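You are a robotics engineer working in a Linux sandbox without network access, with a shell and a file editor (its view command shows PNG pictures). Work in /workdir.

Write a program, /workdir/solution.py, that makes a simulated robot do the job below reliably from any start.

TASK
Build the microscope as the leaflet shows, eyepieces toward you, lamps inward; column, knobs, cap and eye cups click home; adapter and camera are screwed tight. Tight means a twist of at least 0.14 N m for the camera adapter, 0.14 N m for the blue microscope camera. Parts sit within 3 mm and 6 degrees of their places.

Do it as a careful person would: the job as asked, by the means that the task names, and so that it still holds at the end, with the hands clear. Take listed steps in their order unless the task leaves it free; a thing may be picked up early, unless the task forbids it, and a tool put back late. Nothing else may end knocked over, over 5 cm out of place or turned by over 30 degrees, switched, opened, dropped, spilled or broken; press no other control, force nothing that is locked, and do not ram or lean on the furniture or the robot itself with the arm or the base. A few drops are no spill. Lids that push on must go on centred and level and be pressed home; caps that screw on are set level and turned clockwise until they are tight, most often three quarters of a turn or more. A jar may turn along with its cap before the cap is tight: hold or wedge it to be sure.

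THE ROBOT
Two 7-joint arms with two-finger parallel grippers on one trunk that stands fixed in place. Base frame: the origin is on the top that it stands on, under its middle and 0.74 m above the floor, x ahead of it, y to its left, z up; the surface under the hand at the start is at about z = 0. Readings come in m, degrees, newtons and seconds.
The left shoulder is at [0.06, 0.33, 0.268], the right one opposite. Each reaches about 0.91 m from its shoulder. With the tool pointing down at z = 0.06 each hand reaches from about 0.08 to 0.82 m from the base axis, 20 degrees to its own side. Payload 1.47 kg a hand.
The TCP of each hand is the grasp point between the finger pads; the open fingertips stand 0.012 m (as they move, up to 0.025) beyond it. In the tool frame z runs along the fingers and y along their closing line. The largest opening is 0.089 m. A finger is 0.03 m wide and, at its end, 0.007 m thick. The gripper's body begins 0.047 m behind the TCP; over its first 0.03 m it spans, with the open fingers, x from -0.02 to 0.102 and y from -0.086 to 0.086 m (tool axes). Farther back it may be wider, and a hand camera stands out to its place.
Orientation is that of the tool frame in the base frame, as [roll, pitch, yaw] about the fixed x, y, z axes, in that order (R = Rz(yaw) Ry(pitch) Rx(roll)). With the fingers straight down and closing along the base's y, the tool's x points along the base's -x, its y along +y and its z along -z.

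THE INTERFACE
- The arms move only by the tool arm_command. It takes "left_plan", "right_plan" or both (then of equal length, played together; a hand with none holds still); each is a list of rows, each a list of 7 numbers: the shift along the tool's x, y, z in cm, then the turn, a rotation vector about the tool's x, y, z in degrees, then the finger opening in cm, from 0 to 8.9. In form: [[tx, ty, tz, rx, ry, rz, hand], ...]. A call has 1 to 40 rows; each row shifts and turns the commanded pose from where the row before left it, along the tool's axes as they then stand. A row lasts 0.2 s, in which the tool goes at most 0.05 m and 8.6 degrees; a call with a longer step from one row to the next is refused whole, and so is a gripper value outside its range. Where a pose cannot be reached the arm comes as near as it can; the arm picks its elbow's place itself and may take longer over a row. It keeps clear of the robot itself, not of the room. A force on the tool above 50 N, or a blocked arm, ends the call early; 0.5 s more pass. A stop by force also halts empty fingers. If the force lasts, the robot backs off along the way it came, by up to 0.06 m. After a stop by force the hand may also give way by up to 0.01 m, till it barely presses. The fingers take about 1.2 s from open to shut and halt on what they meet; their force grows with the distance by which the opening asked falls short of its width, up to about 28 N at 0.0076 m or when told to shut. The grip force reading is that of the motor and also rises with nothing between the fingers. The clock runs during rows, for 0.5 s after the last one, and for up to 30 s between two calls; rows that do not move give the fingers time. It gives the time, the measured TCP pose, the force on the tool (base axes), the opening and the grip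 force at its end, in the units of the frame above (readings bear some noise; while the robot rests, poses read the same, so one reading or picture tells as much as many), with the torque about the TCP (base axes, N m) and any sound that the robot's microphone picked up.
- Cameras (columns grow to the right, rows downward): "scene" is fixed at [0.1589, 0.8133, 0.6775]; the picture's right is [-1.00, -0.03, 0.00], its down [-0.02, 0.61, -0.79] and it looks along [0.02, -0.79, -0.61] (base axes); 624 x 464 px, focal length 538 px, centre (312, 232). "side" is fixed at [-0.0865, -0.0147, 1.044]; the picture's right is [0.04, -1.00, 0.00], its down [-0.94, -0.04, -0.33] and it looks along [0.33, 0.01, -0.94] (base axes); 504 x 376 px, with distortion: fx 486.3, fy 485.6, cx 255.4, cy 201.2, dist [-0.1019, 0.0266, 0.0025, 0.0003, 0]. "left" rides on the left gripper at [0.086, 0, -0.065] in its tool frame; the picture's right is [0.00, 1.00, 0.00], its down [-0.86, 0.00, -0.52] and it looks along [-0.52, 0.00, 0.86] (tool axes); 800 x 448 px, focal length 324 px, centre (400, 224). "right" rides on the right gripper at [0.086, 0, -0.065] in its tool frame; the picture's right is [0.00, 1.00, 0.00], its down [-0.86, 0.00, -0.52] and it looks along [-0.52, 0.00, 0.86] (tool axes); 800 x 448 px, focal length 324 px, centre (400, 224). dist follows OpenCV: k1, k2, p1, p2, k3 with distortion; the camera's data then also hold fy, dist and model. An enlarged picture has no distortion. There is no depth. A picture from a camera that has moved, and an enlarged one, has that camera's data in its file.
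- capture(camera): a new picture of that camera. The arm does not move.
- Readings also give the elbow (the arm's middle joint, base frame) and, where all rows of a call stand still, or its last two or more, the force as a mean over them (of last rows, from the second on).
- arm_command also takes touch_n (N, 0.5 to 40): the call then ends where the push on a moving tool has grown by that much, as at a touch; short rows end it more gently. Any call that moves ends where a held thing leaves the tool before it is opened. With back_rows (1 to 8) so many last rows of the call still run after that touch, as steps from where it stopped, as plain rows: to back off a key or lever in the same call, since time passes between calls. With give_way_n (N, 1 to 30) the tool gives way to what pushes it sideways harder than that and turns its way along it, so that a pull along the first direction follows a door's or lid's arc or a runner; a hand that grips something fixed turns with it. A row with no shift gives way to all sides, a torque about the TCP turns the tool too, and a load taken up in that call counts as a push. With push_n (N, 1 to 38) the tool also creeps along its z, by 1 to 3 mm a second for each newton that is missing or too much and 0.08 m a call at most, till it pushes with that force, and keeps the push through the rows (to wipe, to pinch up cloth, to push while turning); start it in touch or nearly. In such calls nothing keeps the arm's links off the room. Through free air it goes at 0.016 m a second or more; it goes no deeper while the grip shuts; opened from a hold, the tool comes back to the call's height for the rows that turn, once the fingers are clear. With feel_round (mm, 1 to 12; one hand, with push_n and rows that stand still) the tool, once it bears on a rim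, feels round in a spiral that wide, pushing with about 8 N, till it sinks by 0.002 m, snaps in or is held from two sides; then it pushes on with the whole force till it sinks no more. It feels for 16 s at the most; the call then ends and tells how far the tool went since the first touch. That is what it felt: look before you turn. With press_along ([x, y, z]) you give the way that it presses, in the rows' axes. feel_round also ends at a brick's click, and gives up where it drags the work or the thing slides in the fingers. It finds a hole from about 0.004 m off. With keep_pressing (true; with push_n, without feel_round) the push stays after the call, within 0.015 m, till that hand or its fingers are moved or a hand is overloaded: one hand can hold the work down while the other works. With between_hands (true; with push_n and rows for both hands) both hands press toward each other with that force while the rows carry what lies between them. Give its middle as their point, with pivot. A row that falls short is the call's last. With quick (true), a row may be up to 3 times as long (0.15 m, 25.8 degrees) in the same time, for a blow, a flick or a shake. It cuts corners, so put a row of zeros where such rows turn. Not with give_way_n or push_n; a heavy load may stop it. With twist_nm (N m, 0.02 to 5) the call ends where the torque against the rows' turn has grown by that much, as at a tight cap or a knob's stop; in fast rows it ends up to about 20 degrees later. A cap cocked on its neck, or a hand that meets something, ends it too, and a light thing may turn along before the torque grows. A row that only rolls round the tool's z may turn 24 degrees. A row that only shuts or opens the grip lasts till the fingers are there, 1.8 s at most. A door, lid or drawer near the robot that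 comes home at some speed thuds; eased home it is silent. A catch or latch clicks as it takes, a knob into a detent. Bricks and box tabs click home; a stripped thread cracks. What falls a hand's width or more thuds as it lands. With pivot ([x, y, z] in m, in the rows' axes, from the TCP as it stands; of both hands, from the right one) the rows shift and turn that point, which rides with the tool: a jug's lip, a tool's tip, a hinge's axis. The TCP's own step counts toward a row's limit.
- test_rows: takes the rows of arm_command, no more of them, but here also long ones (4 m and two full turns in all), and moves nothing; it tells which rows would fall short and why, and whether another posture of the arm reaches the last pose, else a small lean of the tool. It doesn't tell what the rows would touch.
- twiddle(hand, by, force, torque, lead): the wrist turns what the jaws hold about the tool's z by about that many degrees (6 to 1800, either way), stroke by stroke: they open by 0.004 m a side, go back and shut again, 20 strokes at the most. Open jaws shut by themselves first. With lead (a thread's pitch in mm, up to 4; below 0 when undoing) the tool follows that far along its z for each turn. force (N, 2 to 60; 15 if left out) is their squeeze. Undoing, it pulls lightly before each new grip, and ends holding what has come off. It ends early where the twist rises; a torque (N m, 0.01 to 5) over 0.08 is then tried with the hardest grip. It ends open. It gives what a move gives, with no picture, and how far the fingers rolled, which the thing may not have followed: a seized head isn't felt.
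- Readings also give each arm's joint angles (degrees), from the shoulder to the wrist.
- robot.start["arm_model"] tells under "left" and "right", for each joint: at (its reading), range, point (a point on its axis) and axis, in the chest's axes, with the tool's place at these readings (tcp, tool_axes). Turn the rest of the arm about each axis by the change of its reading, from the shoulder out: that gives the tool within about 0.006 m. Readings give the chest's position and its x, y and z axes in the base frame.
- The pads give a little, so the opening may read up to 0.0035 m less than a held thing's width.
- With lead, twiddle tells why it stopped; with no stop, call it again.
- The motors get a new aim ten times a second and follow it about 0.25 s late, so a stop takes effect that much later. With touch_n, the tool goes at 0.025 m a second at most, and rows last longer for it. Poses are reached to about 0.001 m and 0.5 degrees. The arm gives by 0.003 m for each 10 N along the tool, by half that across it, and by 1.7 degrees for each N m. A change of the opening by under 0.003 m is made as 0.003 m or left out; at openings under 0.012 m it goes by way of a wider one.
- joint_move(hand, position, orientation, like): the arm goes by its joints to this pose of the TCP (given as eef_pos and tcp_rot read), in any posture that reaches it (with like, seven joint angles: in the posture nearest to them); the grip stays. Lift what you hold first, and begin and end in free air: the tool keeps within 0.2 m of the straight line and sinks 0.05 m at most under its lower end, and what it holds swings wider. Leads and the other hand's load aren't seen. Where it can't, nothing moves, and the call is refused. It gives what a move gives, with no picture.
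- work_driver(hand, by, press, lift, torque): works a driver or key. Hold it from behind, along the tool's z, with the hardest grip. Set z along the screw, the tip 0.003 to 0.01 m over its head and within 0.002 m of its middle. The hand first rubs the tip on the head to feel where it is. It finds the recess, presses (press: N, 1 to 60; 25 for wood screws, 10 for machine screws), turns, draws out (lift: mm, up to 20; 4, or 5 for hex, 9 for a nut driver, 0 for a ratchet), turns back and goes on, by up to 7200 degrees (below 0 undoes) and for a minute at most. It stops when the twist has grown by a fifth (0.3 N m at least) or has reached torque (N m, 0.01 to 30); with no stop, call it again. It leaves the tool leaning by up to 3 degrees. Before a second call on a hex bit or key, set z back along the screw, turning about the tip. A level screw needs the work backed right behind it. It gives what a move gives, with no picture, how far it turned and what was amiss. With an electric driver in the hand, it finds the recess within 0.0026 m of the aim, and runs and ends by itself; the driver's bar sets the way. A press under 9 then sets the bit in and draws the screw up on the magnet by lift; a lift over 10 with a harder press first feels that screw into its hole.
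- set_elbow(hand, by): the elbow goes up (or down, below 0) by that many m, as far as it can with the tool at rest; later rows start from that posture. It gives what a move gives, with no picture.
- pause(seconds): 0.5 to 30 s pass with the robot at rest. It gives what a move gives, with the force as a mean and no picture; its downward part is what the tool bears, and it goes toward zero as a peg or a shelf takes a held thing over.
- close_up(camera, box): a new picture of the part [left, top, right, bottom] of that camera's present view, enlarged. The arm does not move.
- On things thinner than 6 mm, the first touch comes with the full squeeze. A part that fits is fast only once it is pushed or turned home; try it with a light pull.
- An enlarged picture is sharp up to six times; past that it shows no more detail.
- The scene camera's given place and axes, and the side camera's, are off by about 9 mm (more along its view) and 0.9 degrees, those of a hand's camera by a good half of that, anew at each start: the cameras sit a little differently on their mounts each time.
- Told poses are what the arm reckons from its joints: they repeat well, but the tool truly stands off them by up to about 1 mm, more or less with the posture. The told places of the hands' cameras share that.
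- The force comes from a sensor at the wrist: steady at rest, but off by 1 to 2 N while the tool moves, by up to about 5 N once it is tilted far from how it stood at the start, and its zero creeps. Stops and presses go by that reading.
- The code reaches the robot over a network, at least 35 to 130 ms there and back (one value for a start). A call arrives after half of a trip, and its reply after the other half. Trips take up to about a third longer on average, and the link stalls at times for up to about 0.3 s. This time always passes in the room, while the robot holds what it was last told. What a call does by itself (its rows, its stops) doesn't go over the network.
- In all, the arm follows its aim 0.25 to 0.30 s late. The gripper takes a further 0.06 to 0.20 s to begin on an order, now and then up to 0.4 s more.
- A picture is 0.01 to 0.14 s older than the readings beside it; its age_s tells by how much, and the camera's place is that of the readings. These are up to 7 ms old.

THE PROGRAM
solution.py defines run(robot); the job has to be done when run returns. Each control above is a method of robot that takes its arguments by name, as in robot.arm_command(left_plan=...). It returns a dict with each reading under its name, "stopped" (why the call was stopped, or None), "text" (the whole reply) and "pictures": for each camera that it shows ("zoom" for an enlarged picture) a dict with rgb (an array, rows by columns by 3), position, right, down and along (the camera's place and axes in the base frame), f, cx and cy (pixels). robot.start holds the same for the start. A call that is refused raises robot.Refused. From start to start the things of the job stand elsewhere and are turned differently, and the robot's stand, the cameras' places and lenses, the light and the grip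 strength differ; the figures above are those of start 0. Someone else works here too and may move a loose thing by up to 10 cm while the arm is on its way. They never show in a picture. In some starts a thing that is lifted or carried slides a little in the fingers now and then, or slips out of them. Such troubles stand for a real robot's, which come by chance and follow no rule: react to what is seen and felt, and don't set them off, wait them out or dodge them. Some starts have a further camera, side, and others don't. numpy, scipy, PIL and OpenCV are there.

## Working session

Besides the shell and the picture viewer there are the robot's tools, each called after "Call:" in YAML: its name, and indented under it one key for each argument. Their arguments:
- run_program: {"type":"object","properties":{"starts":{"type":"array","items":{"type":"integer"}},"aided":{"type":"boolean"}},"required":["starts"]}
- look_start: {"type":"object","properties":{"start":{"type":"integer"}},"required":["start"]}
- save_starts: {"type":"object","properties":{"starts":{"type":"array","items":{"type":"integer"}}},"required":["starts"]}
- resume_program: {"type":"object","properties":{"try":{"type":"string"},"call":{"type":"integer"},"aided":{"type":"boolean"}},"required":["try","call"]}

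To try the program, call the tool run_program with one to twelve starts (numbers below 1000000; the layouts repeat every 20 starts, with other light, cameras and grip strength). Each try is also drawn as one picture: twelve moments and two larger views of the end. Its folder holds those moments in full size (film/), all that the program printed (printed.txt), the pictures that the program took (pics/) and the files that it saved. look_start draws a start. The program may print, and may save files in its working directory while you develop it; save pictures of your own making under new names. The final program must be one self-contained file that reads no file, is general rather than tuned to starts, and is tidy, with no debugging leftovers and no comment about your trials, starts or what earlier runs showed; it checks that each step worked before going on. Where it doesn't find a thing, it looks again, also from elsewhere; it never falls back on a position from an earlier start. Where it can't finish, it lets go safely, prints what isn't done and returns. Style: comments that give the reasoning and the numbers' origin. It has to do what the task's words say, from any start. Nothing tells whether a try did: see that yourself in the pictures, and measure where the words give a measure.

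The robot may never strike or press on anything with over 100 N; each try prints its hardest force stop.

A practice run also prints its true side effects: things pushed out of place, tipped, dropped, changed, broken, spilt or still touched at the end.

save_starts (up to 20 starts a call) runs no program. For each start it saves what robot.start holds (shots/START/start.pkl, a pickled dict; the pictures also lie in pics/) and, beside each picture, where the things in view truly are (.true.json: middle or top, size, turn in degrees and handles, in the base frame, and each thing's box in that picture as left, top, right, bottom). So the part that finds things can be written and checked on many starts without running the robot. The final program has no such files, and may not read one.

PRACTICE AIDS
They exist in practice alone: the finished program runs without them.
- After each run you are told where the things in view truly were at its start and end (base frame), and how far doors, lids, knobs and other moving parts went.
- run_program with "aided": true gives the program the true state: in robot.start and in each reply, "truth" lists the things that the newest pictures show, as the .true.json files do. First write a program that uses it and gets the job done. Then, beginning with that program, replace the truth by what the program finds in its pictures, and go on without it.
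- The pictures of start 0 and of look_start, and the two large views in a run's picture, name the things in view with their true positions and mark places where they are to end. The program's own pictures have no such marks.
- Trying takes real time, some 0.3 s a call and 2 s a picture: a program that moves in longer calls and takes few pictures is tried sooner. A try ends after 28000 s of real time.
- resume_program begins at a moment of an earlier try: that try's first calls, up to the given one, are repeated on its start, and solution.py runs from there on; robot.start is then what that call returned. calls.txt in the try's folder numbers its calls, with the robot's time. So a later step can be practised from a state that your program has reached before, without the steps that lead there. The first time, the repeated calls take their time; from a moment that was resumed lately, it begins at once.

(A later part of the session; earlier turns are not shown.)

```bash
cd /workdir; cat src/p5_vision.py src/p6_search.py
```

```text
# ----------------------------------------------------------------------------------------
# Pictures. A thing is measured by laying its model's edges on those in the picture.
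# ----------------------------------------------------------------------------------------


class Shot:
    """A picture from a hand's camera, and how the hand stood when it was taken."""

    def __init__(self, picture, hand):
        self.hand, self.width, self.tool = hand, hand.width, tool_behind(picture)
        self.in_front = [(fingers(self.width), self.tool)]
        if hand.part:
            self.in_front.append((hand.part.kind.model, self.tool @ hand.hold))
        self.focal = picture["f"]
        self.centre = np.array([picture["cx"], picture["cy"]]) - 0.5
        # In logarithms an edge is as strong in shadow as in light; the 20 quiets the grain in black.
        self.image = cv2.GaussianBlur(np.log(picture["rgb"].astype(np.float32) + 20), (0, 0), 0.8)
        self.size = np.array(self.image.shape[1::-1])

    @property
    def camera(self):
        return self.tool @ self.hand.mount

    def pixels(self, points):
        """Where points given in the camera's frame appear."""
        return points[..., :2] / np.maximum(points[..., 2:], 1) * self.focal + self.centre

    def shows(self, pixels):
        return ((pixels > 4) & (pixels < self.size - 5)).all(-1)

    def tones(self):
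        """For each tone, the pixels that have it. The table, which fills much of any wide
        picture, tells what white is in this light; the trays are blue and have no tone."""
        light = self.image.mean(2)
        low, high = np.percentile(light, (75, 95))
        red, green, blue = cv2.split(self.image - self.image[(light >= low) & (light <= high)].mean(0))
        neutral = np.abs(blue - red) < 0.3
        return {DARK: neutral & (green < -0.7), PALE: neutral & (green > -0.8), SHINY: neutral,
                BLUE: blue - green > 0.36, GOLD: red - blue > 0.3}

    def clear(self):
        """The pixels that neither the fingers nor what they hold cover."""
        mask = np.ones(self.size[::-1], np.uint8)
        for model, pose in self.in_front:
            for shape in model.solids:
                pixels = self.pixels(apply(inv(self.camera) @ pose @ shape.at, shape.skin(8)))
                cv2.fillConvexPoly(mask, cv2.convexHull(np.round(pixels).astype(np.int32)), 0)
        return mask

    def outline(self, model, pose, others=(), spacing=1.5):
        """The edge points of the model that this picture should show, with their directions.
        The pose is in the camera's frame; others are (model, pose) pairs that may hide them."""
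        points, ways = model.outline(inv(pose)[:3, 3], spacing)
        seen = self.shows(self.pixels(apply(pose, points)))
        in_front = [body for body in self.in_front if model.solids and body[0] is not model]
        for other, place in [*others, *in_front]:
            back = inv(place) @ self.camera
            seen[seen] = ~other.hides(back[:3, 3], apply(back @ pose, points[seen]), -0.7)
        return points[seen], ways[seen]

    def normals(self, pose, points, ways):
        along = self.pixels(apply(pose, points + 0.1 * ways)) - self.pixels(apply(pose, points))
        return along[:, ::-1] * (-1, 1) / (norm(along)[:, None] + 1e-12)

    def edges_near(self, pixels, normals, reach):
        """Looks across each expected edge, up to reach pixels each way. Gives how far off the
        likeliest edge lies, and its strength, which is zero where there is none."""
        reach = max(2, int(reach))
        offsets = np.arange(-reach - 2, reach + 3)
        profile = 0
        for slide in (-3, -1.5, 0, 1.5, 3):   # a mean along the edge, against the grain
            spots = (pixels + slide * normals[:, ::-1] * (1, -1))[:, None] + offsets[:, None] * normals[:, None]
            profile += cv2.remap(self.image, spots.astype(np.float32), None, cv2.INTER_LINEAR,
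                                 borderMode=cv2.BORDER_REPLICATE) / 5
        slope = norm(profile[:, 2:] - profile[:, :-2])
        before, here, after, offsets = slope[:, :-2], slope[:, 1:-1], slope[:, 2:], offsets[2:-2]
        peaks = (here >= before) & (here >= after) & (here > 0.07)   # grain stays under 0.07
        merit = peaks * np.minimum(here, 0.5) * np.exp(-(offsets / reach) ** 2)
        best = np.arange(len(pixels)), merit.argmax(1)
        fine = 0.5 * (before - after)[best] / np.minimum((before - 2 * here + after)[best], -1e-6)
        return offsets[best[1]] + np.clip(fine, -0.5, 0.5), peaks[best] * np.minimum(here[best] / 0.4, 1)


def fit(views, spread, reaches):
    """Finds the numbers that lay models' edges on those of pictures.

    Each view is (shot, model, place, others); place(numbers) is the model's pose in the
    camera's frame. The numbers are expected within spread of zero, and the edges within each
    of the reaches (mm) in turn. Gives the numbers and the share of the edges that were met."""
    spread = np.array(spread, float)
    numbers, met = np.zeros(len(spread)), []
    for reach in reaches:
        matches, met = [], []
        for shot, model, place, others in views:
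            pose = place(numbers)
            points, ways = shot.outline(model, pose, others)
            if len(points) > 5:
                seen = apply(pose, points)
                scale = shot.focal / np.median(seen[:, 2])   # pixels to a mm
                pixels, normals = shot.pixels(seen), shot.normals(pose, points, ways)
                offsets, strength = shot.edges_near(pixels, normals, reach * scale)
                matches.append((shot, place, points, pixels + offsets[:, None] * normals, normals / scale, strength))
                met.append((strength > 0) & (np.abs(offsets) < max(0.4 * scale, 1)))
        if not matches:
            return numbers, 0.0

        def misses(trial):
            return np.concatenate([((shot.pixels(apply(place(trial), points)) - found) * normals).sum(1)
                                   for shot, place, points, found, normals, _ in matches])

        # Points on one edge err alike, so a view counts as some 20 readings, each good to 0.15 mm.
        trust = np.concatenate([match[-1] * min(1, 20 / (match[-1].sum() + 1)) for match in matches]) / 0.15 ** 2
        miss = misses(numbers)
        rates = np.array([misses(numbers + 0.01 * unit) - miss for unit in np.eye(len(spread))]).T / 0.01
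        step = np.zeros(len(spread))
        for _ in range(12):
            weighted = rates.T * trust / (1 + ((miss + rates @ step) / (reach / 4)) ** 2)
            step = -np.linalg.solve(weighted @ rates + np.diag(spread ** -2), weighted @ miss + numbers / spread ** 2)
        numbers = numbers + step
    return numbers, np.concatenate(met).mean()


def refine(model, pose, shots, frame, spread, others=(), reaches=(3, 2, 1, 0.5, 0.5)):
    """A thing's pose by these shots, and the share of its edges that were met. The spread is
    six numbers: how far it may be shifted along the frame's axes, and turned about them."""
    def moved(numbers):
        return frame @ twist(numbers) @ inv(frame) @ pose

    views = [(shot, model, lambda numbers, back=inv(shot.camera): back @ moved(numbers), others) for shot in shots]
    numbers, met = fit(views, spread, reaches)
    return moved(numbers), met


def finger_edges(opening):
    """Each finger's outline as the camera sees it: its back, its tip, and its pad's end and far side."""
    tip, pad = fingertip(opening), opening / 2
    strokes = [((15.55, pad + 7.05, tip - 3), (15.55, pad + 7.05, tip - 16)),
               ((14.95, pad + 2, tip - 0.6), (14.95, pad + 6, tip - 0.6)),
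               ((-12, pad, tip), (12, pad, tip)),
               ((-15.25, pad, tip - 5), (-15.25, pad, tip - 32))]
    return Model(*[Stroke(*np.multiply(ends, (1, side, 1))) for ends in strokes for side in (1, -1)])


def finger_views(shots, mount):
    return [(shot, finger_edges(shot.width), lambda numbers: inv(mount @ twist(numbers[:6])), ()) for shot in shots]


def rough_mount(shots):
    """Where the camera truly sits in the tool frame, by the fingers in these shots. It may be
    a centimetre off its told place, so the fit starts from many guesses."""
    guesses = [MOUNT @ shift(*offset) for offset in itertools.product((-5, 0, 5), (-5, 0, 5), (-8, 0, 8))]
    fits = [(guess, *fit(finger_views(shots, guess), (5, 5, 8, 0.2, 0.2, 0.2), (5, 3, 2, 1, 1))) for guess in guesses]
    guess, numbers, _ = max(fits, key=lambda found: found[2])
    return guess @ twist(numbers)


def fine_mount(finger_shots, base_shots, base):
    """The same more closely: the fingers tell the camera's place, and the base, seen from all
    round, tells which way it looks. Gives the share of the edges that were met as well."""
    mount = rough_mount(finger_shots)
    base_views = [(shot, BASE.model, lambda numbers, tool=shot.tool:
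                   inv(tool @ mount @ twist(numbers[:6])) @ base @ twist(numbers[6:]), ()) for shot in base_shots]
    numbers, met = fit(finger_views(finger_shots, mount) + base_views,
                       (2, 2, 2, 1, 1, 1, 5, 5, 2, 0.2, 0.2, 2), (4, 3, 2, 1, 0.5, 0.5))
    return mount @ twist(numbers[:6]), met


class Overview:
    """Several wide shots laid over each other as level slices through the room. An edge stands
    out only in the slice at its true height, which tells tall things from flat ones and from print."""
    CELL, BORDER = 1.5, 115   # the border, in cells, is as wide as the largest thing reaches

    def __init__(self, shots):
        self.shots, self.slices = shots, {}
        eyes = np.array([shot.camera[:2, 3] for shot in shots])
        self.low = eyes.min(0) - 200   # what lies farther from under the camera is seen too slanted
        self.size = tuple(int(side / self.CELL) for side in np.ptp(eyes, axis=0) + 400)
        self.clear = [shot.clear() for shot in shots]

    def slice(self, z, tone=None):
        """How much of a tone there is at height z, or else the edges there. Each is a vector at
        twice its angle, so that either side may be the darker one, and of length 1 if it's clear."""
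        if (z, tone) not in self.slices:
            total, count = 0, 0.3
            grid = shift(*self.low, z) @ np.diag([self.CELL, self.CELL, 1, 1])
            for shot, clear in zip(self.shots, self.clear):
                lens = np.c_[shot.focal * np.eye(3, 2), np.r_[shot.centre, 1]]
                warp = lens @ (inv(shot.camera) @ grid)[:3, [0, 1, 3]]
                image, seen = (cv2.warpPerspective(layer.astype(np.float32), warp, self.size,
                                                   flags=cv2.INTER_LINEAR | cv2.WARP_INVERSE_MAP)
                               for layer in (shot.image if tone is None else shot.tones[tone], clear))
                seen = cv2.erode(seen, np.ones((5, 5)))
                if tone is None:
                    dx, dy = (cv2.Sobel(image, -1, *order, scale=1 / 8) for order in ((1, 0), (0, 1)))
                    image = np.array([(dy * dy - dx * dx).sum(2), -2 * (dx * dy).sum(2)])
                    image /= (dx * dx + dy * dy).sum(2) + 0.05 ** 2
                total, count = total + image * seen, count + seen
            self.slices[z, tone] = np.pad((total / count).reshape(-1, *self.size[::-1]), [(0, 0)] + [(self.BORDER,) * 2] * 2)
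        return self.slices[z, tone]

    def guesses(self, model, rest, repeat):
        """Yields poses for a thing that rests like this on the level, the likeliest first,
        each with the share of its top that has the right tone."""
        above = apply(inv(rest), (0, 0, 1e4))
        edges, ways = model.outline(above, 2.0)
        edges, ways = apply(rest, edges), ways @ rest[:3, :3].T
        edges = [(point, way) for point, way in zip(edges, ways) if abs(way[2]) < 0.9]
        edges, faces = edges[::len(edges) // 120 + 1], []
        for shape in model.solids:
            points = apply(shape.at, shape.skin(3))
            points = points[~model.hides(above, points + 1.5 * above / norm(above), -1)]
            if shape.tone is not None:   # small shapes get more than their share: they tell the way round
                faces += [(point, shape.tone) for point in apply(rest, points[::int(len(points) ** 0.5) + 1])]
        reach = max(norm(point[:2]) for point, _ in edges)
        count = int(np.ceil(repeat / min(np.degrees(5 / reach), 15))) or 1   # its rim moves 5 mm at most
        best, turns, toned = np.zeros((3, *self.size[::-1]), np.float32)
        for yaw in np.arange(count) * repeat / count:
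            spin, (shape, colour) = turn(z=yaw), np.zeros((2, *best.shape), np.float32)

            def add(total, point, tone, weights):
                x, y = np.round(apply(spin, point)[:2] / self.CELL).astype(int) + self.BORDER
                # Slices lie 8 mm apart: then shots from 130 mm apart agree within a cell.
                for layer, weight in zip(self.slice(8 * round(point[2] / 8), tone), weights):
                    cv2.scaleAdd(layer[y:y + self.size[1], x:x + self.size[0]], weight, total, total)

            for point, way in edges:
                angle = 2 * (np.arctan2(way[1], way[0]) + np.radians(yaw))
                add(shape, point, None, np.array([np.cos(angle), np.sin(angle)]) / len(edges))
            for point, tone in faces:
                add(colour, point, tone, [1 / len(faces)])
            better = shape * colour > best
            best[better], turns[better], toned[better] = (shape * colour)[better], yaw, colour[better]
        peaks = np.argwhere((best == cv2.dilate(best, np.ones((9, 9)))) & (best > 0.05))
        for row, column in peaks[np.argsort(-best[tuple(peaks.T)])]:
            place = self.low + self.CELL * np.array([column, row])
            yield shift(*place) @ turn(z=turns[row, column]) @ rest, toned[row, column]

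    def find(self, kind, rests, others, count=1):
        """The poses of up to so many things of this kind that rest in one of these ways, apart
        from the others. True matches score 0.5 or more, and chance ones stay under 0.4."""
        skin, matches, found = kind.model.skin(5), [], []
        for rest in rests:
            guesses = self.guesses(kind.model, rest, kind.repeat if lean(rest) < 1 else 360)
            free = (guess for guess in guesses if clearance(apply(guess[0], skin), others) > -4)
            for pose, toned in itertools.islice(free, 6 + 2 * count):
                middle = shift(*apply(pose, kind.model.middle))
                pose, met = refine(kind.model, pose, self.shots, middle, (3, 3, 1.5, 0.01, 0.01, 5), others, (4, 2, 1.5))
                matches.append((met, toned, pose))
        self.last = matches
        for met, toned, pose in sorted(matches, key=lambda match: -match[0] * match[1]):
            apart = clearance(apply(pose, skin), [(kind.model, other) for other in found]) > -2
            if apart and met * min(toned / 0.6, 1) > 0.42:
                found.append(pose)
        return found[:count]
```

```bash
cd /workdir; cat src/p7_bench.py
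```

```text
# ----------------------------------------------------------------------------------------
# The bench: what stands where, as far as it has been seen, and moves that keep clear of it.
# ----------------------------------------------------------------------------------------

TABLE = (Model(Box(1400, 2000, (-50, 0))), np.eye(4))
POST = (Model(Round(60, (0, 700))), shift(-10))
ARM_FOOT = Model(Round(75, (0, 330)))
UNSEEN = (Model(Box((150, 440), 1400, (0, 190))), np.eye(4))   # no part stands higher than the column
LEAFLET = Model(Box((0, 100), 1400, (0, 300), at=turn(y=30)))  # it leans back, 200 mm behind the stage

# High and to the side, where an idle hand leaves the whole bench to the other one.
PARKED = {"left": shift(300, 620, 350) @ facing_down(50), "right": shift(430, -360, 400) @ facing_down(0)}
# Shots straight down from over these spots cover what both hands can reach, each place twice.
SWEEP = np.array([(340, 400), (270, 310), (340, 220), (270, 120), (330, 0), (270, -90), (340, -180), (270, -270)])

SURE = 0.4   # a thing is there if this share of its edges is met; chance meets about a quarter


class Thing:
    def __init__(self, kind):
        self.kind = kind
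        self.pose = None      # None while it's lost or in a hand
        self.parent = None    # what it has been set on


class Bench:
    def __init__(self, robot):
        self.link = Link(robot)
        self.hands = [Hand(self.link, name) for name in PARKED]
        self.things = [Thing(kind) for kind in KIT]
        self.base = self.things[0]
        self.fixtures = [UNSEEN, POST] + [(ARM_FOOT, shift(*hand.chain.shoulder[:2])) for hand in self.hands]
        for hand in self.hands:
            other = self.other(hand)
            hand.chain.neighbour = other.chain.bones(other.chain.posture([PARKED[other.name]])[1][0])

    def other(self, hand):
        return self.hands[hand is self.hands[0]]

    def bodies(self, but=None):
        return self.fixtures + [(thing.kind.model, thing.pose) for thing in self.things
                                if thing.pose is not None and thing is not but]

    def place(self, thing, pose):
        """Notes where a thing is now. What is built on it has gone along."""
        for child in self.things:
            if child.parent is thing:
                self.place(child, pose @ inv(thing.pose) @ child.pose)
        thing.pose = pose

    # --- Moving about ---

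    def bulk(self, hand):
        """Points all over the hand and what it holds, in the tool frame."""
        load = [apply(hand.hold, hand.part.kind.model.skin(10))] if hand.part else []
        return np.vstack([fingers(hand.width).skin(12), palm(hand.width).skin(20), *load])

    def routes(self, hand, goal, joints):
        """Yields free ways to a pose, the shortest first: (how far to rise, swings, how far to sink).
        A swing goes by the joints, so it's followed here in steps of 4 degrees."""
        chain, other, bulk, start = hand.chain, self.other(hand), self.bulk(hand), hand.pose
        bodies = self.bodies() + [TABLE, (palm(other.width), other.pose), (fingers(other.width), other.pose)]
        bones = other.chain.bones(other.joints)
        apart = min(160, norm(chain.bones(hand.joints)[:, None] - bones).min() - 5)

        def free(first, last):
            ends = [chain.forward(angles)[0][:3, 3] for angles in (first, last)]
            for share in np.linspace(0, 1, int(np.abs(last - first).max() / 4) + 3):
                angles = first + share * (last - first)
                pose = chain.forward(angles)[0]
                # The robot refuses a swing that strays 200 mm from the straight line or sinks 50 mm.
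                if (norm(pose[:3, 3] - ends[0] - share * (ends[1] - ends[0])) > 160
                        or pose[2, 3] < min(ends[0][2], ends[1][2]) - 35
                        or norm(chain.bones(angles)[:, None] - bones).min() < apart
                        or clearance(apply(pose, bulk), bodies, 22) < 22):
                    return False
            return True

        def stops_over(pose, seed):
            stops = {rise: chain.solve(shift(z=rise) @ pose, seed) for rise in range(0, 360, 40)}
            return {rise: angles for rise, angles in stops.items() if angles is not None and free(angles, angles)}

        def effort(route):
            rise, arch, sink = route
            return rise + sink + 40 * (rise > 0) + 40 * (sink > 0) + (0 if arch is None else 80 + arch)

        firsts, lasts = stops_over(start, hand.joints), stops_over(goal, joints)
        for rise, arch, sink in sorted(itertools.product(firsts, (None, 0, 80, 160), lasts), key=effort):
            swings = [(shift(z=sink) @ goal, lasts[sink])]
            if arch is not None:
                halfway = (firsts[rise] + lasts[sink]) / 2
                pose = chain.forward(halfway)[0]
                pose[:3, 3] = (start[:3, 3] + goal[:3, 3]) / 2
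                pose[2, 3] = max(start[2, 3] + rise, goal[2, 3] + sink) + arch
                swings.insert(0, (pose, chain.solve(pose, halfway)))
            stops = [firsts[rise]] + [angles for _, angles in swings]
            if stops[1] is not None and all(map(free, stops, stops[1:])):
                yield rise, swings, sink

    def travel(self, hand, goal, *onward):
        """Takes the hand to a pose, in a posture from which it can go on through the onward ones."""
        posture = hand.chain.posture([goal, *onward])
        if posture is None:
            raise Failure(f"the {hand.name} hand can't reach there")
        for attempt in range(4):   # the robot may refuse a route that looks free here
            routes = self.routes(hand, goal, posture[1][0])
            for rise, swings, sink in itertools.islice(routes, 2 * attempt, 2 * attempt + 1):
                if rise:
                    hand.reach(shift(z=rise) @ hand.pose, within=8)
                if all(hand.swing(*swing) for swing in swings):
                    if sink:
                        hand.reach(goal, within=8)
                    return
        raise Failure(f"no free way for the {hand.name} hand")

    def park(self, hand):
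        if norm(hand.pose[:3, 3] - PARKED[hand.name][:3, 3]) > 10:
            self.travel(hand, PARKED[hand.name])

    # --- Finding things ---

    def sweep(self, spots):
        """Wide shots straight down over these spots, from as low as the hand can pass there."""
        shots = []
        for x, y in spots:
            holding = [hand for hand in self.hands if hand.part]
            hand = holding[0] if holding else self.hands[int(y < 60)]
            self.park(self.other(hand))
            for height, yaw in itertools.product((380, 440, 500), (90, 45, 0, -45)):
                pose = shift(x, y, height) @ facing_down(yaw * hand.chain.side - 90) @ inv(MOUNT)
                posture = hand.chain.posture([pose])
                if posture and posture[0] < 5 and clearance(apply(pose, self.bulk(hand)), self.bodies(), 30) >= 30:
                    self.travel(hand, pose)
                    shots.append(hand.look())
                    break
        return shots

    def calibrate(self, hand):
        """Measures where the hand's camera sits, from three sides of the stage."""
        self.park(self.other(hand))
        of_base, of_fingers = [], []
        for turned, opening in ((-110, 20), (0, 50), (110, WIDE_OPEN)):
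            hand.grip(opening)
            self.travel(hand, shift(*apply(self.base.pose, (30, 0, 225))) @ facing_down(turned - 50 * hand.chain.side))
            of_base.append(hand.look(apply(self.base.pose, BASE.model.skin(20) * 0.7)))
            of_fingers.append(hand.look(apply(hand.pose, finger_edges(opening).outline(np.zeros(3), 5)[0] * 1.2)))
        hand.mount, met = fine_mount(of_fingers, of_base, self.base.pose)
        if met < 0.6:
            raise Failure(f"the {hand.name} hand's camera couldn't be checked against its fingers")

    def survey(self):
        """Finds the base, checks both cameras on it, and then finds the whole kit."""
        for offset in (0, 40):
            shots = self.sweep(SWEEP + offset)
            for hand in self.hands:
                hand.mount = rough_mount([shot for shot in shots if shot.hand is hand])
            found = Overview(shots).find(BASE, [shift(z=BASE.stand)], [])
            if found:
                break
        else:
            raise Failure("the microscope's base isn't to be seen")
        self.base.pose = found[0]
        self.fixtures.append((LEAFLET, shift(self.base.pose[0, 3] + 200)))
        for hand in self.hands[::-1]:
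            self.calibrate(hand)
        self.fixtures = [body for body in self.fixtures if body is not UNSEEN]
        self.measure(self.base, shots, self.base.pose, (3, 3, 1, 0.01, 0.01, 2))
        self.spot(self.things, shots)
        lost = [thing for thing in self.things if thing.pose is None]
        if lost:
            self.search(lost, [SWEEP + 40, SWEEP - 40])
        self.fixtures += [(thing.kind.holder, thing.pose) for thing in self.things if thing.kind.holder]

    def spot(self, things, shots):
        """Looks in these shots for those of the things that are lost."""
        view = Overview(shots)
        for kind, alike in itertools.groupby([thing for thing in things if thing.pose is None], lambda thing: thing.kind):
            alike = list(alike)
            others = [body for body in self.bodies() if body[0] is not kind.holder]
            for thing, pose in zip(alike, view.find(kind, [shift(z=kind.stand)], others, len(alike))):
                thing.pose = pose

    def search(self, things, rounds):
        """Looks from one set of spots after the other, till all of these lost things are found."""
        for spots in rounds:
            shots = self.sweep(spots)
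            if shots:
                self.spot(things, shots)
            lost = [thing.kind.name for thing in things if thing.pose is None]
            if not lost:
                return
        raise Failure(f"not to be seen: {', '.join(lost)}")

    def measure(self, thing, shots, frame, spread):
        """Measures a thing anew, near where it was. Tells whether it's there."""
        best = thing.pose, SURE
        for offset in ((0, 0), (5, 0), (-5, 0), (0, 5), (0, -5)):   # one fit draws it in from some 3 mm off
            guess = shift(*offset)
            found = refine(thing.kind.model, guess @ thing.pose, shots, guess @ frame, spread, self.bodies(thing))
            best = max(best, found, key=lambda match: match[1])
            if best[1] > SURE + 0.2:
                break
        self.place(thing, best[0])
        return best[1] > SURE
```

```bash
cd /workdir; cat src/p8_job.py; cat dev/w.py dev/b.py
```

```text
# ----------------------------------------------------------------------------------------
# The job.
# ----------------------------------------------------------------------------------------

RESTS, CLICKS, SCREWS, WAITS = range(4)   # how a part is made fast; a knob waits for its fellow


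class Seat:
    """Where a part belongs: `at` in the frame of what it's `on`. It goes in by `depth`."""

    def __init__(self, name, kind, on, at, depth, finish=RESTS):
        self.name, self.kind, self.on, self.at, self.depth, self.finish = name, kind, on, at, depth, finish


SIDES = (("right", -1), ("left", 1))
STEPS = [
    Seat("stage plate", PLATE, "base", shift(), 4),
    *[Seat(f"{side} clip", CLIP, "base", shift(38, 34 * y, 2) @ turn(z=35 * y), 8) for side, y in SIDES],
    Seat("column", COLUMN, "base", shift(113), 26, CLICKS),
    Seat("spacer", SPACER, "column", shift(z=26), 152),
    Seat("focus arm", ARM, "column", shift(z=68), 110),
    *[Seat(f"{side} knob", KNOB, "focus arm", shift(-29.6, 28 * y, 22.4) @ turn(z=90 * y), 9.5, WAITS)
      for side, y in SIDES[::-1]],
    Seat("column cap", CAP, "column", shift(z=170), 8, CLICKS),
    *[Seat(f"{side} lamp", LAMP, "base", shift(-6, 68 * y) @ turn(z=90 * y), 18) for side, y in SIDES[::-1]],
    Seat("objective", OBJECTIVE, "focus arm", shift(-113, 0, 1), 42),
    Seat("head", HEAD, "objective", shift(z=29), 23),
    Seat("camera adapter", ADAPTER, "head", PORT, 6, SCREWS),
    Seat("camera", CAMERA, "camera adapter", shift(z=26), 6, SCREWS),
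    *[Seat(f"{side} eyepiece", EYEPIECE, "head", tube @ shift(z=-21), 21) for (side, _), tube in zip(SIDES[::-1], TUBES)],
    *[Seat(f"{side} eye cup", CUP, f"{side} eyepiece", shift(z=42), 7, CLICKS) for side, _ in SIDES[::-1]],
]

SPARE = 14   # the fingers open this much wider than what they take
TIGHT = 0.14


class Job(Bench):
    def __init__(self, robot):
        super().__init__(robot)
        self.built = {"base": self.base}
        self.busy = self.hands[0]   # the hand that isn't parked
        self.taken_from = None

    def home(self, seat):
        """The pose of a seat, as its parent was last seen."""
        return self.built[seat.on].pose @ seat.at

    # --- Choosing a grasp ---

    def choose(self, parts, seat):
        """Which of these parts to take, with which hand and grasp, and how to turn it in its seat:
        the choice with most room at both ends, the easiest postures and the least change of hands."""
        kind, options, known = seat.kind, [], {}
        bulk = {width: (np.vstack([fingers(width + SPARE).skin(5), fingers(width).skin(5)]), palm(width + SPARE).skin(10))
                for width in {grasp.width for grasp in kind.grasps}}

        def once(work, label, tool, *more):
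            key = label, *np.round(tool[:3].ravel(), 1)
            if key not in known:
                known[key] = work(tool, *more)
            return known[key]

        def crowding(tool, part, pose, width):
            tips, back = bulk[width]
            room = min(clearance(apply(shift(*(pose[:3, 2] * rise)) @ tool, np.vstack([tips, back])), self.bodies(part))
                       for rise in (0, 40))
            room = min(room, clearance(apply(tool, back), [(kind.model, pose)]), apply(tool, back)[:, 2].min() - TRAY)
            return max(0, (10 - room) / 3) ** 2 + 50 * (room < 0)

        def posture(tool, hand, approach):
            return hand.chain.posture([shift(*approach) @ tool, tool])

        for part, grasp, angle in itertools.product(parts, kind.grasps, kind.turns()):
            pose = self.home(seat) @ turn(z=angle)
            start, end = part.pose @ grasp.tool, pose @ grasp.tool
            cost = (once(crowding, "start", start, part, part.pose, grasp.width)
                    + once(crowding, "end", end, part, pose, grasp.width)
                    + (grasp.lean / 10) ** 2 + 0.3 * (wrap(heading(start) - heading(end)) / 180) ** 2)
            options.append((cost, part, grasp, angle, start, end))

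        best = (np.inf,)
        outward = self.home(seat)[:3, :3] @ (kind.way * (seat.depth + 20) + (0, 0, 70))
        for cost, part, grasp, angle, start, end in sorted(options, key=lambda option: option[0]):
            for hand in self.hands if cost < best[0] else ():
                first = once(posture, hand.name + " start", start, hand, (0, 0, 100))
                last = first and once(posture, hand.name + " end", end, hand, outward)
                if last:
                    total = cost + first[0] + last[0] + 0.3 * (hand.chain.side * start[1, 3] < 0) + 0.5 * (hand is not self.busy)
                    if seat.finish == SCREWS:   # the first stroke should be a long one
                        total += 8 * (1 - hand.chain.stroke(last[1][-1]) / 350) ** 2
                    if total < best[0]:
                        best = total, part, hand, grasp, angle
        if best[0] >= 50:
            raise Failure("there's no room to take it or to set it in")
        return best[1:]

    # --- Taking a part ---

    def sees(self, part, shots):
        """Measures a part that stands loose. In a holder it may lean a little."""
        tilt = 0.7 if part.kind.holder else 0.05
        return self.measure(part, shots, shift(*part.pose[:3, 3]), (3, 3, 0.7, tilt, tilt, 4))

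    def lose(self, thing, place):
        """Searches for a thing that isn't where it was: nearby first, and then everywhere."""
        thing.pose = None
        nearby = np.clip(place[:2] + np.array([(40, -70), (-40, 0), (40, 70)]), (230, -300), (400, 450))
        self.search([thing], [nearby, SWEEP, SWEEP + 40])

    def take(self, seat):
        """Takes a part for this seat. It's looked at from above and again between the fingers,
        since someone may have moved it meanwhile. Gives the turn chosen for it in the seat."""
        parts = [thing for thing in self.things if thing.kind is seat.kind and thing.parent is None]
        for _ in range(6):
            part, hand, grasp, angle = self.choose(parts, seat)
            self.park(self.other(hand))
            self.busy = hand
            hand.grip(grasp.width + SPARE)
            planned, skin = part.pose, part.kind.model.skin(10)
            self.travel(hand, shift(z=70) @ part.pose @ grasp.tool, part.pose @ grasp.tool)
            shots = [hand.look(apply(part.pose, skin))]
            if self.sees(part, shots):
                above = hand.pose
                stopped = hand.move(shift(z=55) @ part.pose @ grasp.tool, part.pose @ grasp.tool, stride=5, touch_n=6)
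                shots.append(hand.look(apply(part.pose, skin)))
                if not stopped and self.sees(part, shots[1:]) and self.sees(part, shots):
                    break
                hand.reach(shift(z=above[2, 3] - hand.pose[2, 3]) @ hand.pose, within=8)
            self.lose(part, planned[:3, 3])
        else:
            raise Failure("it's never where it was seen")

        hand.reach(part.pose @ grasp.tool, stride=2)
        hand.grip(0)
        hand.part, hand.hold, self.taken_from, part.pose = part, inv(grasp.tool), part.pose, None
        if abs(hand.width - grasp.width + 1) > 4:
            raise Failure(f"the fingers closed to {hand.width:.0f} mm instead of {grasp.width:.0f}")
        if hand.nudge((0, 0, 1), [4] * (part.kind.sunk // 4 + 2), touch_n=25):
            raise Failure("it doesn't come away")
        return angle

    def check_hold(self, hand, shot):
        """Measures how the part lies between the pads, where it can only slide and swing."""
        model, pose = hand.part.kind.model, shot.tool @ hand.hold
        best, met = refine(model, pose, [shot], shot.tool, (0.4, 0.3, 0.4, 0.2, 0.5, 0.2), reaches=(2, 1, 0.5, 0.5))
        for slid in (0, 4, 8):
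            guess = shift(z=-slid) @ pose
            found, found_met = refine(model, guess, [shot], shot.tool, (2, 0.3, 3, 0.3, 6, 0.3))
            if found_met > met + 0.1:
                best, met = found, found_met
        hand.hold = inv(shot.tool) @ best
        return met

    # --- Setting it in ---

    def sees_parent(self, seat, shots):
        """Measures what the seat is on. The base lies flat, but the stand bends under its load."""
        parent = self.built[seat.on]
        mouth = self.home(seat) @ shift(*(seat.kind.way * seat.depth))
        spread = (3, 3, 0.7, 0.1, 0.1, 1) if parent is self.base else (2, 2, 1, 0.7, 0.7, 0.7)
        return self.measure(parent, shots, shift(*mouth[:3, 3]), spread)

    def put(self, hand, seat, angle):
        """Carries the part to its seat, sets it in, makes it fast and lets go of it."""
        part, kind = hand.part, seat.kind

        def tool(out, up=0):
            return self.home(seat) @ turn(z=angle) @ shift(*(kind.way * out + (0, 0, up))) @ inv(hand.hold)

        def about_mouth():
            return apply(self.home(seat), kind.way * seat.depth + 40 * np.array([*np.eye(3), *-np.eye(3)]))

        # The steep view from far tells where the seat is, and the slanted one from near how high.
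        self.travel(hand, tool(seat.depth + 20, 70), tool(0))
        shots = [hand.look(about_mouth())]
        if not self.sees_parent(seat, shots):
            raise Failure(f"the {seat.on} isn't where it was")
        hand.reach(tool(seat.depth + 20, 40), tool(seat.depth + 18), within=2, stride=5, touch_n=6)
        shots.append(hand.look([*about_mouth(), *apply(hand.pose @ hand.hold, kind.model.skin(10))]))
        self.sees_parent(seat, shots)
        self.check_hold(hand, shots[-1])
        hand.reach(tool(seat.depth + 4), stride=2, touch_n=5)

        heard = len(self.link.sounds)
        way = self.home(seat)[:3, :3] @ kind.way
        if seat.finish == SCREWS:
            self.screw(hand, seat, way)
        else:
            self.slide_in(hand, seat, way)
        if seat.finish == CLICKS:
            self.click(hand, -way, heard)

        pose = hand.pose @ hand.hold
        hand.grip(hand.width + SPARE - 2)
        hand.part, part.pose, part.parent, self.built[seat.name] = None, pose, self.built[seat.on], part
        hand.reach(shift(*(self.home(seat)[:3, 2] * max(70, seat.depth))) @ hand.pose, within=8)
        self.confirm(hand, seat)

    def short_of_home(self, hand, seat, way):
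        return ((hand.pose @ hand.hold)[:3, 3] - self.home(seat)[:3, 3]) @ way

    def slide_in(self, hand, seat, way):
        """Lowers the part till it bears, and feels round where that is too early. The arm follows
        a quarter of a second late, so it creeps wherever a touch is to be expected."""
        slack = 1.8 if seat.finish == RESTS else 3.5   # what clicks stands proud till it's pressed
        for touch in (5, 8, 10):
            out, rows = self.short_of_home(hand, seat, way), []
            while out > -5:
                rows.append(4 if 9 < out < seat.depth - 4 else 1)
                out -= rows[-1]
            hand.nudge(-way, rows, touch_n=touch if seat.finish != WAITS else 5)
            out = self.short_of_home(hand, seat, way)
            if out < slack:
                return
            if out > seat.depth - 4:
                hand.rest(push_n=8, feel_round=4, press_along=(hand.pose[:3, :3].T @ -way).tolist())
        raise Failure(f"it sticks {out:.0f} mm short of home")

    def clicked(self, since):
        return [sound for sound in self.link.sounds[since:] if sound != "thud"][-1:] == ["snap"]

    def click(self, hand, way, since):
        """Presses harder and harder till it's heard to click. After each stop the hand eases off by itself."""
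        for force in (12, 20, 26, 34):
            if self.clicked(since):
                return
            hand.nudge(way, [0.5] * int(2 * (3 + 0.45 * force)), touch_n=force)
        if not self.clicked(since):
            raise Failure("it doesn't click")

    def screw(self, hand, seat, way):
        """Sets the part on its thread and turns it, stroke by stroke, till it's tight."""
        hand.nudge(-way, [1] * 14, touch_n=4)
        for _ in range(5):
            stroke = hand.chain.stroke(hand.joints) - 10
            count = int(stroke / 8)
            if hand.send([(0, 0, 0, 0, 0, 8)] * count, push_n=5, twist_nm=TIGHT + 0.08):
                return
            width, back = hand.width, 90 * int((hand.chain.stroke(-hand.joints) - 10) / 90)
            hand.nudge(way, [0.5] * 3)
            hand.grip(1.42 * width + 8)   # clear of a square's corners
            hand.send([(0, 0, 0, 0, 0, -22.5)] * int(back / 22.5) + [np.zeros(6)] * 2)
            hand.grip(0)
        raise Failure("it doesn't get tight")

    def confirm(self, hand, seat):
        """Looks whether the part sits in its seat now that the fingers are off it."""
        part = self.built[seat.name]
        shots = [hand.look(apply(part.pose, part.kind.model.skin(10)))]
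        self.measure(part, shots, part.pose, (1, 1, 1, 0.7, 0.7, 1))

    def press_knobs(self):
        """Presses both knobs home at once. Pressed from one side, the base would slide away, so
        each hand's shut fingers lean on one knob's face and the two pushes are kept alike."""
        knobs = [self.built[f"{hand.name} knob"] for hand in self.hands]

        def tool(knob, out, up=0):
            return (knob.pose @ shift(17.5 + out, 0, up) @ facing_down() @ turn(y=-30)
                    @ shift(PAD, 0, -fingertip(0)))

        for hand, knob in sorted(zip(self.hands, knobs), key=lambda pair: pair[0] is not self.busy):
            hand.grip(0)
            self.travel(hand, tool(knob, 50, 40), tool(knob, 0))
        for hand, knob in zip(self.hands, knobs):
            hand.reach(tool(knob, 8), within=1)
            hand.nudge(-knob.pose[:3, 0], [1] * 12, touch_n=2)
        heard, ways = len(self.link.sounds), [-knob.pose[:3, 0] for knob in knobs]
        for _ in range(20):
            pushes = np.array([-hand.force @ way for hand, way in zip(self.hands, ways)])
            if self.link.sounds[heard:].count("snap") - self.link.sounds[heard:].count("pop") >= 2 or pushes.max() > 36:
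                break
            steps = 0.8 + np.clip(0.15 * (pushes[::-1] - pushes), -0.8, 0.8)
            self.link.call("arm_command", **{
                f"{hand.name}_plan": hand.rows([np.r_[hand.pose[:3, :3].T @ way * step, 0, 0, 0], np.zeros(6), np.zeros(6)])
                for hand, way, step in zip(self.hands, ways, steps)})
        self.link.call("arm_command", **{
            f"{hand.name}_plan": hand.rows([np.r_[hand.pose[:3, :3].T @ way * -step, 0, 0, 0] for step in [2] * 6 + [10] * 3])
            for hand, way in zip(self.hands, ways)})

    def do(self, seat):
        angle = self.take(seat)
        self.put(self.busy, seat, angle)
        if seat.name == "right knob":
            self.press_knobs()


def run(robot):
    job = Job(robot)
    job.survey()
    for seat in STEPS:
        job.do(seat)
    job.park(job.busy)


# ---- dev wrapper ----
import pickle, time, base64, traceback
np.set_printoptions(suppress=True,linewidth=250,precision=1)
class D: n=0; step='survey'; job=None; meta={}; f=None
def log(*a):
    if D.f is None: D.f=open('log.txt','w')
    print(D.n,*a,file=D.f,flush=True)
KINDS={k.name:k for k in KIT}
_call=Link.call
def call(self,c,**a):
    try: r=_call(self,c,**a)
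    except Failure as e: D.n+=1; log('REFUSED',str(e)[:200]); raise
    D.n+=1
    if c in('capture','close_up'): return r
    ex=[x[:90] for x in r['text'].split('\n') if x and not x.startswith(('clock','left_','right_','chest','left joints allow','right joints allow','head pan'))]
    ex=['TOUCH' if 'force on the tool changed' in x else x for x in ex]
    for h in D.job.hands:
        if a.get('hand')==h.name or h.name+'_plan' in a:
            o={k:v for k,v in a.items() if not k.endswith('_plan') and k not in('hand','position','orientation','like','press_along')}
            log('  ',h.name[0],'swing' if c=='joint_move' else len(a.get(h.name+'_plan',[])),o or '','t%.0f'%r['clock'],'p',h.pose[:3,3],'y%.0f'%heading(h.pose),'F',h.force,'M',r[h.name+'_moment'],'w%.1f'%h.width,'q' if c=='joint_move' or 'push_n' in a else '',h.joints.round().astype(int) if c=='joint_move' or 'push_n' in a else '',ex or '')
    return r
Link.call=call
_look=Hand.look
def look(self,points=None):
    s=_look(self,points); s.n=D.n; J=D.job
    D.meta[D.n]=dict(step=D.step,hand=self.name,width=self.width,mount=self.mount,held=self.part and (self.part.kind.name,self.hold),things=[(t.kind.name,t.pose) for t in J.things if t.pose is not None],fits=[])
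    return s
Hand.look=look
_measure=Bench.measure; _refine=refine
def refine(*a,**k):
    r=_refine(*a,**k); D.mets.append(r[1]); return r
D.mets=[]
def measure(self,thing,shots,frame,spread,*a,**k):
    p=thing.pose; D.mets=[]; ok=_measure(self,thing,shots,frame,spread,*a,**k)
    log('SEE',thing.kind.name,[s.n for s in shots],ok,'met',np.round(D.mets,2).tolist(),'moved',untwist(inv(frame)@thing.pose@inv(p)@frame),'at',untwist(thing.pose))
    for s in shots: D.meta.get(s.n,{'fits':[]})['fits'].append((thing.kind.name,thing.pose))
    return ok
Bench.measure=measure
_ch=Job.check_hold
def check_hold(self,hand,shot):
    p=hand.hold; D.mets=[]; r=_ch(self,hand,shot); log('HOLD',shot.n,np.round(D.mets,2).tolist(),'moved',untwist(hand.hold@inv(p))); D.meta[shot.n]['fits'].append((hand.part.kind.name,shot.tool@hand.hold)); return r
Job.check_hold=check_hold
_soh=Job.short_of_home
def short_of_home(self,hand,seat,way):
    r=_soh(self,hand,seat,way); log('   out %.1f'%r,'off',(inv(self.home(seat))@hand.pose@hand.hold)[:3,3]); return r
Job.short_of_home=short_of_home
_choose=Job.choose
def choose(self,*a):
    t=time.process_time(); r=_choose(self,*a); log('CHOSE',r[1].name,'lean',r[2].lean,'w',r[2].width,'yaw %.0f'%heading(r[0].pose@r[2].tool),'turn',r[3],'%.1fs'%(time.process_time()-t)); return r
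Job.choose=choose
_find=Overview.find
def find(self,kind,*a,**k):
    r=_find(self,kind,*a,**k); log('FIND',kind.name,[untwist(p) for p in r],[(round(float(m[0]),2),round(float(m[1]),2)) for m in sorted(self.last,key=lambda m:-m[0]*m[1])[:3]]); return r
Overview.find=find
_mm=fine_mount
def fine_mount(*a):
    r=_mm(*a); log('MOUNT',untwist(inv(MOUNT)@r[0]).round(2).tolist(),round(r[1],2)); return r
def save(J,tag):
    ix=lambda t:None if t is None else [x is t for x in J.things].index(True)
    hs={id(k.holder):k.name for k in KIT if k.holder}
    S=dict(n=D.n,static=D.static,things=[(t.pose,ix(t.parent)) for t in J.things],holders=[(hs[id(m)],p) for m,p in J.fixtures if id(m) in hs],
           hands=[(h.mount,h.opening,h.offsets[-9:],ix(h.part),h.hold) for h in J.hands],built={k:ix(v) for k,v in J.built.items()},busy=J.hands.index(J.busy),sounds=J.link.sounds,clock=J.link.readings['clock'])
    pickle.dump(S,open(f'state_{tag}.pkl','wb')); pickle.dump(D.meta,open('meta.pkl','wb'))
def restore(robot,S):
    for k,v in S['static'].items():
        if k=='pictures' or k not in robot.start: robot.start[k]=v
    D.static=S['static']; J=D.job=Job(robot); D.n=S['n']; T=lambda i:None if i is None else J.things[i]
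    for t,(p,i) in zip(J.things,S['things']): t.pose,t.parent=p,T(i)
    J.fixtures=[b for b in J.fixtures if b is not UNSEEN]+[(LEAFLET,shift(460))]+[(KINDS[n].holder,p) for n,p in S['holders']]
    for h,(m,o,off,i,hold) in zip(J.hands,S['hands']): h.mount,h.opening,h.offsets,h.part,h.hold=m,o,off,T(i),hold
    J.built={k:T(i) for k,i in S['built'].items()}; J.busy=J.hands[S['busy']]; J.link.sounds=S['sounds']
    log('resumed at clock',S['clock'],robot.start['clock']); return J
def begin(robot):
    if RESUME: return restore(robot,pickle.loads(base64.b64decode(RESUME)))
    D.static={k:v for k,v in robot.start.items() if k not in('pictures','text','truth')}; D.static['pictures']={h:{k:robot.start['pictures'][h][k] for k in('f','cx','cy')} for h in('left','right')}
    J=D.job=Job(robot); J.survey(); return J
def run(robot):
    t0=time.time()
    try:
        J=begin(robot)
        if ORBIT: save(J,0); return orbit(J)
        for i,seat in enumerate(STEPS[:UNTIL]):
            if seat.name in J.built: continue
            D.step=seat.name; save(J,i); log('=====',i,seat.name,'real %.0f'%(time.time()-t0)); J.do(seat)
        save(J,'end'); J.park(J.busy); print('done',J.link.sounds)
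    except Exception as e:
        log(traceback.format_exc()); print('FAILED',D.step,repr(e)[:200])
    finally:
        pickle.dump(D.meta,open('meta.pkl','wb'))
def orbit(J):
    for h,c,kinds in((J.hands[0],(300,310),(ARM,COLUMN,SPACER,CAP,CLIP,PLATE)),(J.hands[1],(300,-170),(HEAD,OBJECTIVE,CAMERA,ADAPTER,LAMP,EYEPIECE,CUP,KNOB))):
        J.park(J.other(h))
        for yaw in(90,30,-30,-90,-150,150):
            eye=np.r_[c+np.array([np.cos(np.radians(yaw)),np.sin(np.radians(yaw))])*(150,190),250]
            for dz in(0,40,80):
                T=shift(*eye)@shift(z=dz)@facing_down(yaw)@shift(-86,0,65); p=h.chain.posture([T])
                if p and p[0]<8 and clearance(apply(T,J.bulk(h)),J.bodies(),25)>=25: break
            else: continue
            try: J.travel(h,T)
            except Failure as e: log(e); continue
            for k in kinds:
                for t in [t for t in J.things if t.kind is k][:2 if k is KNOB else 1]:
                    D.step=k.name; P=apply(t.pose,k.model.skin(10)); q=apply(inv(h.pose@h.mount),P.mean(0))
                    if (np.abs(q[:2]/q[2]*h.focal)<h.half).all(): s=h.look(P); D.meta[s.n]['fits'].append((k.name,t.pose))
"""build the dev solution: b.py [orbit] [until=N] [resume=runs/xxx/state_3.pkl]"""
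import sys,glob,base64,pickle,py_compile,os
o=dict(a.split('=') if '=' in a else (a,1) for a in sys.argv[1:])
s=''.join(open(f).read() for f in sorted(glob.glob('/workdir/src/p*.py')))
r=base64.b64encode(open(o['resume'],'rb').read()).decode() if 'resume' in o else None
if r: S=pickle.load(open(o['resume'],'rb')); print('resume call',S['n'],'clock',S['clock']); print([l for l in open(os.path.dirname(o['resume'])+'/calls.txt') if l.startswith('%d '%S['n'])])
s+=open('/workdir/dev/w.py').read()+f"\nRESUME={r!r}\nORBIT={'orbit' in o}\nUNTIL={o.get('until',99)}\n"
if 'extra' in o: s+=open(o['extra']).read()
open('/workdir/solution.py','w').write(s); py_compile.compile('/workdir/solution.py',doraise=True); os.system('date')
```

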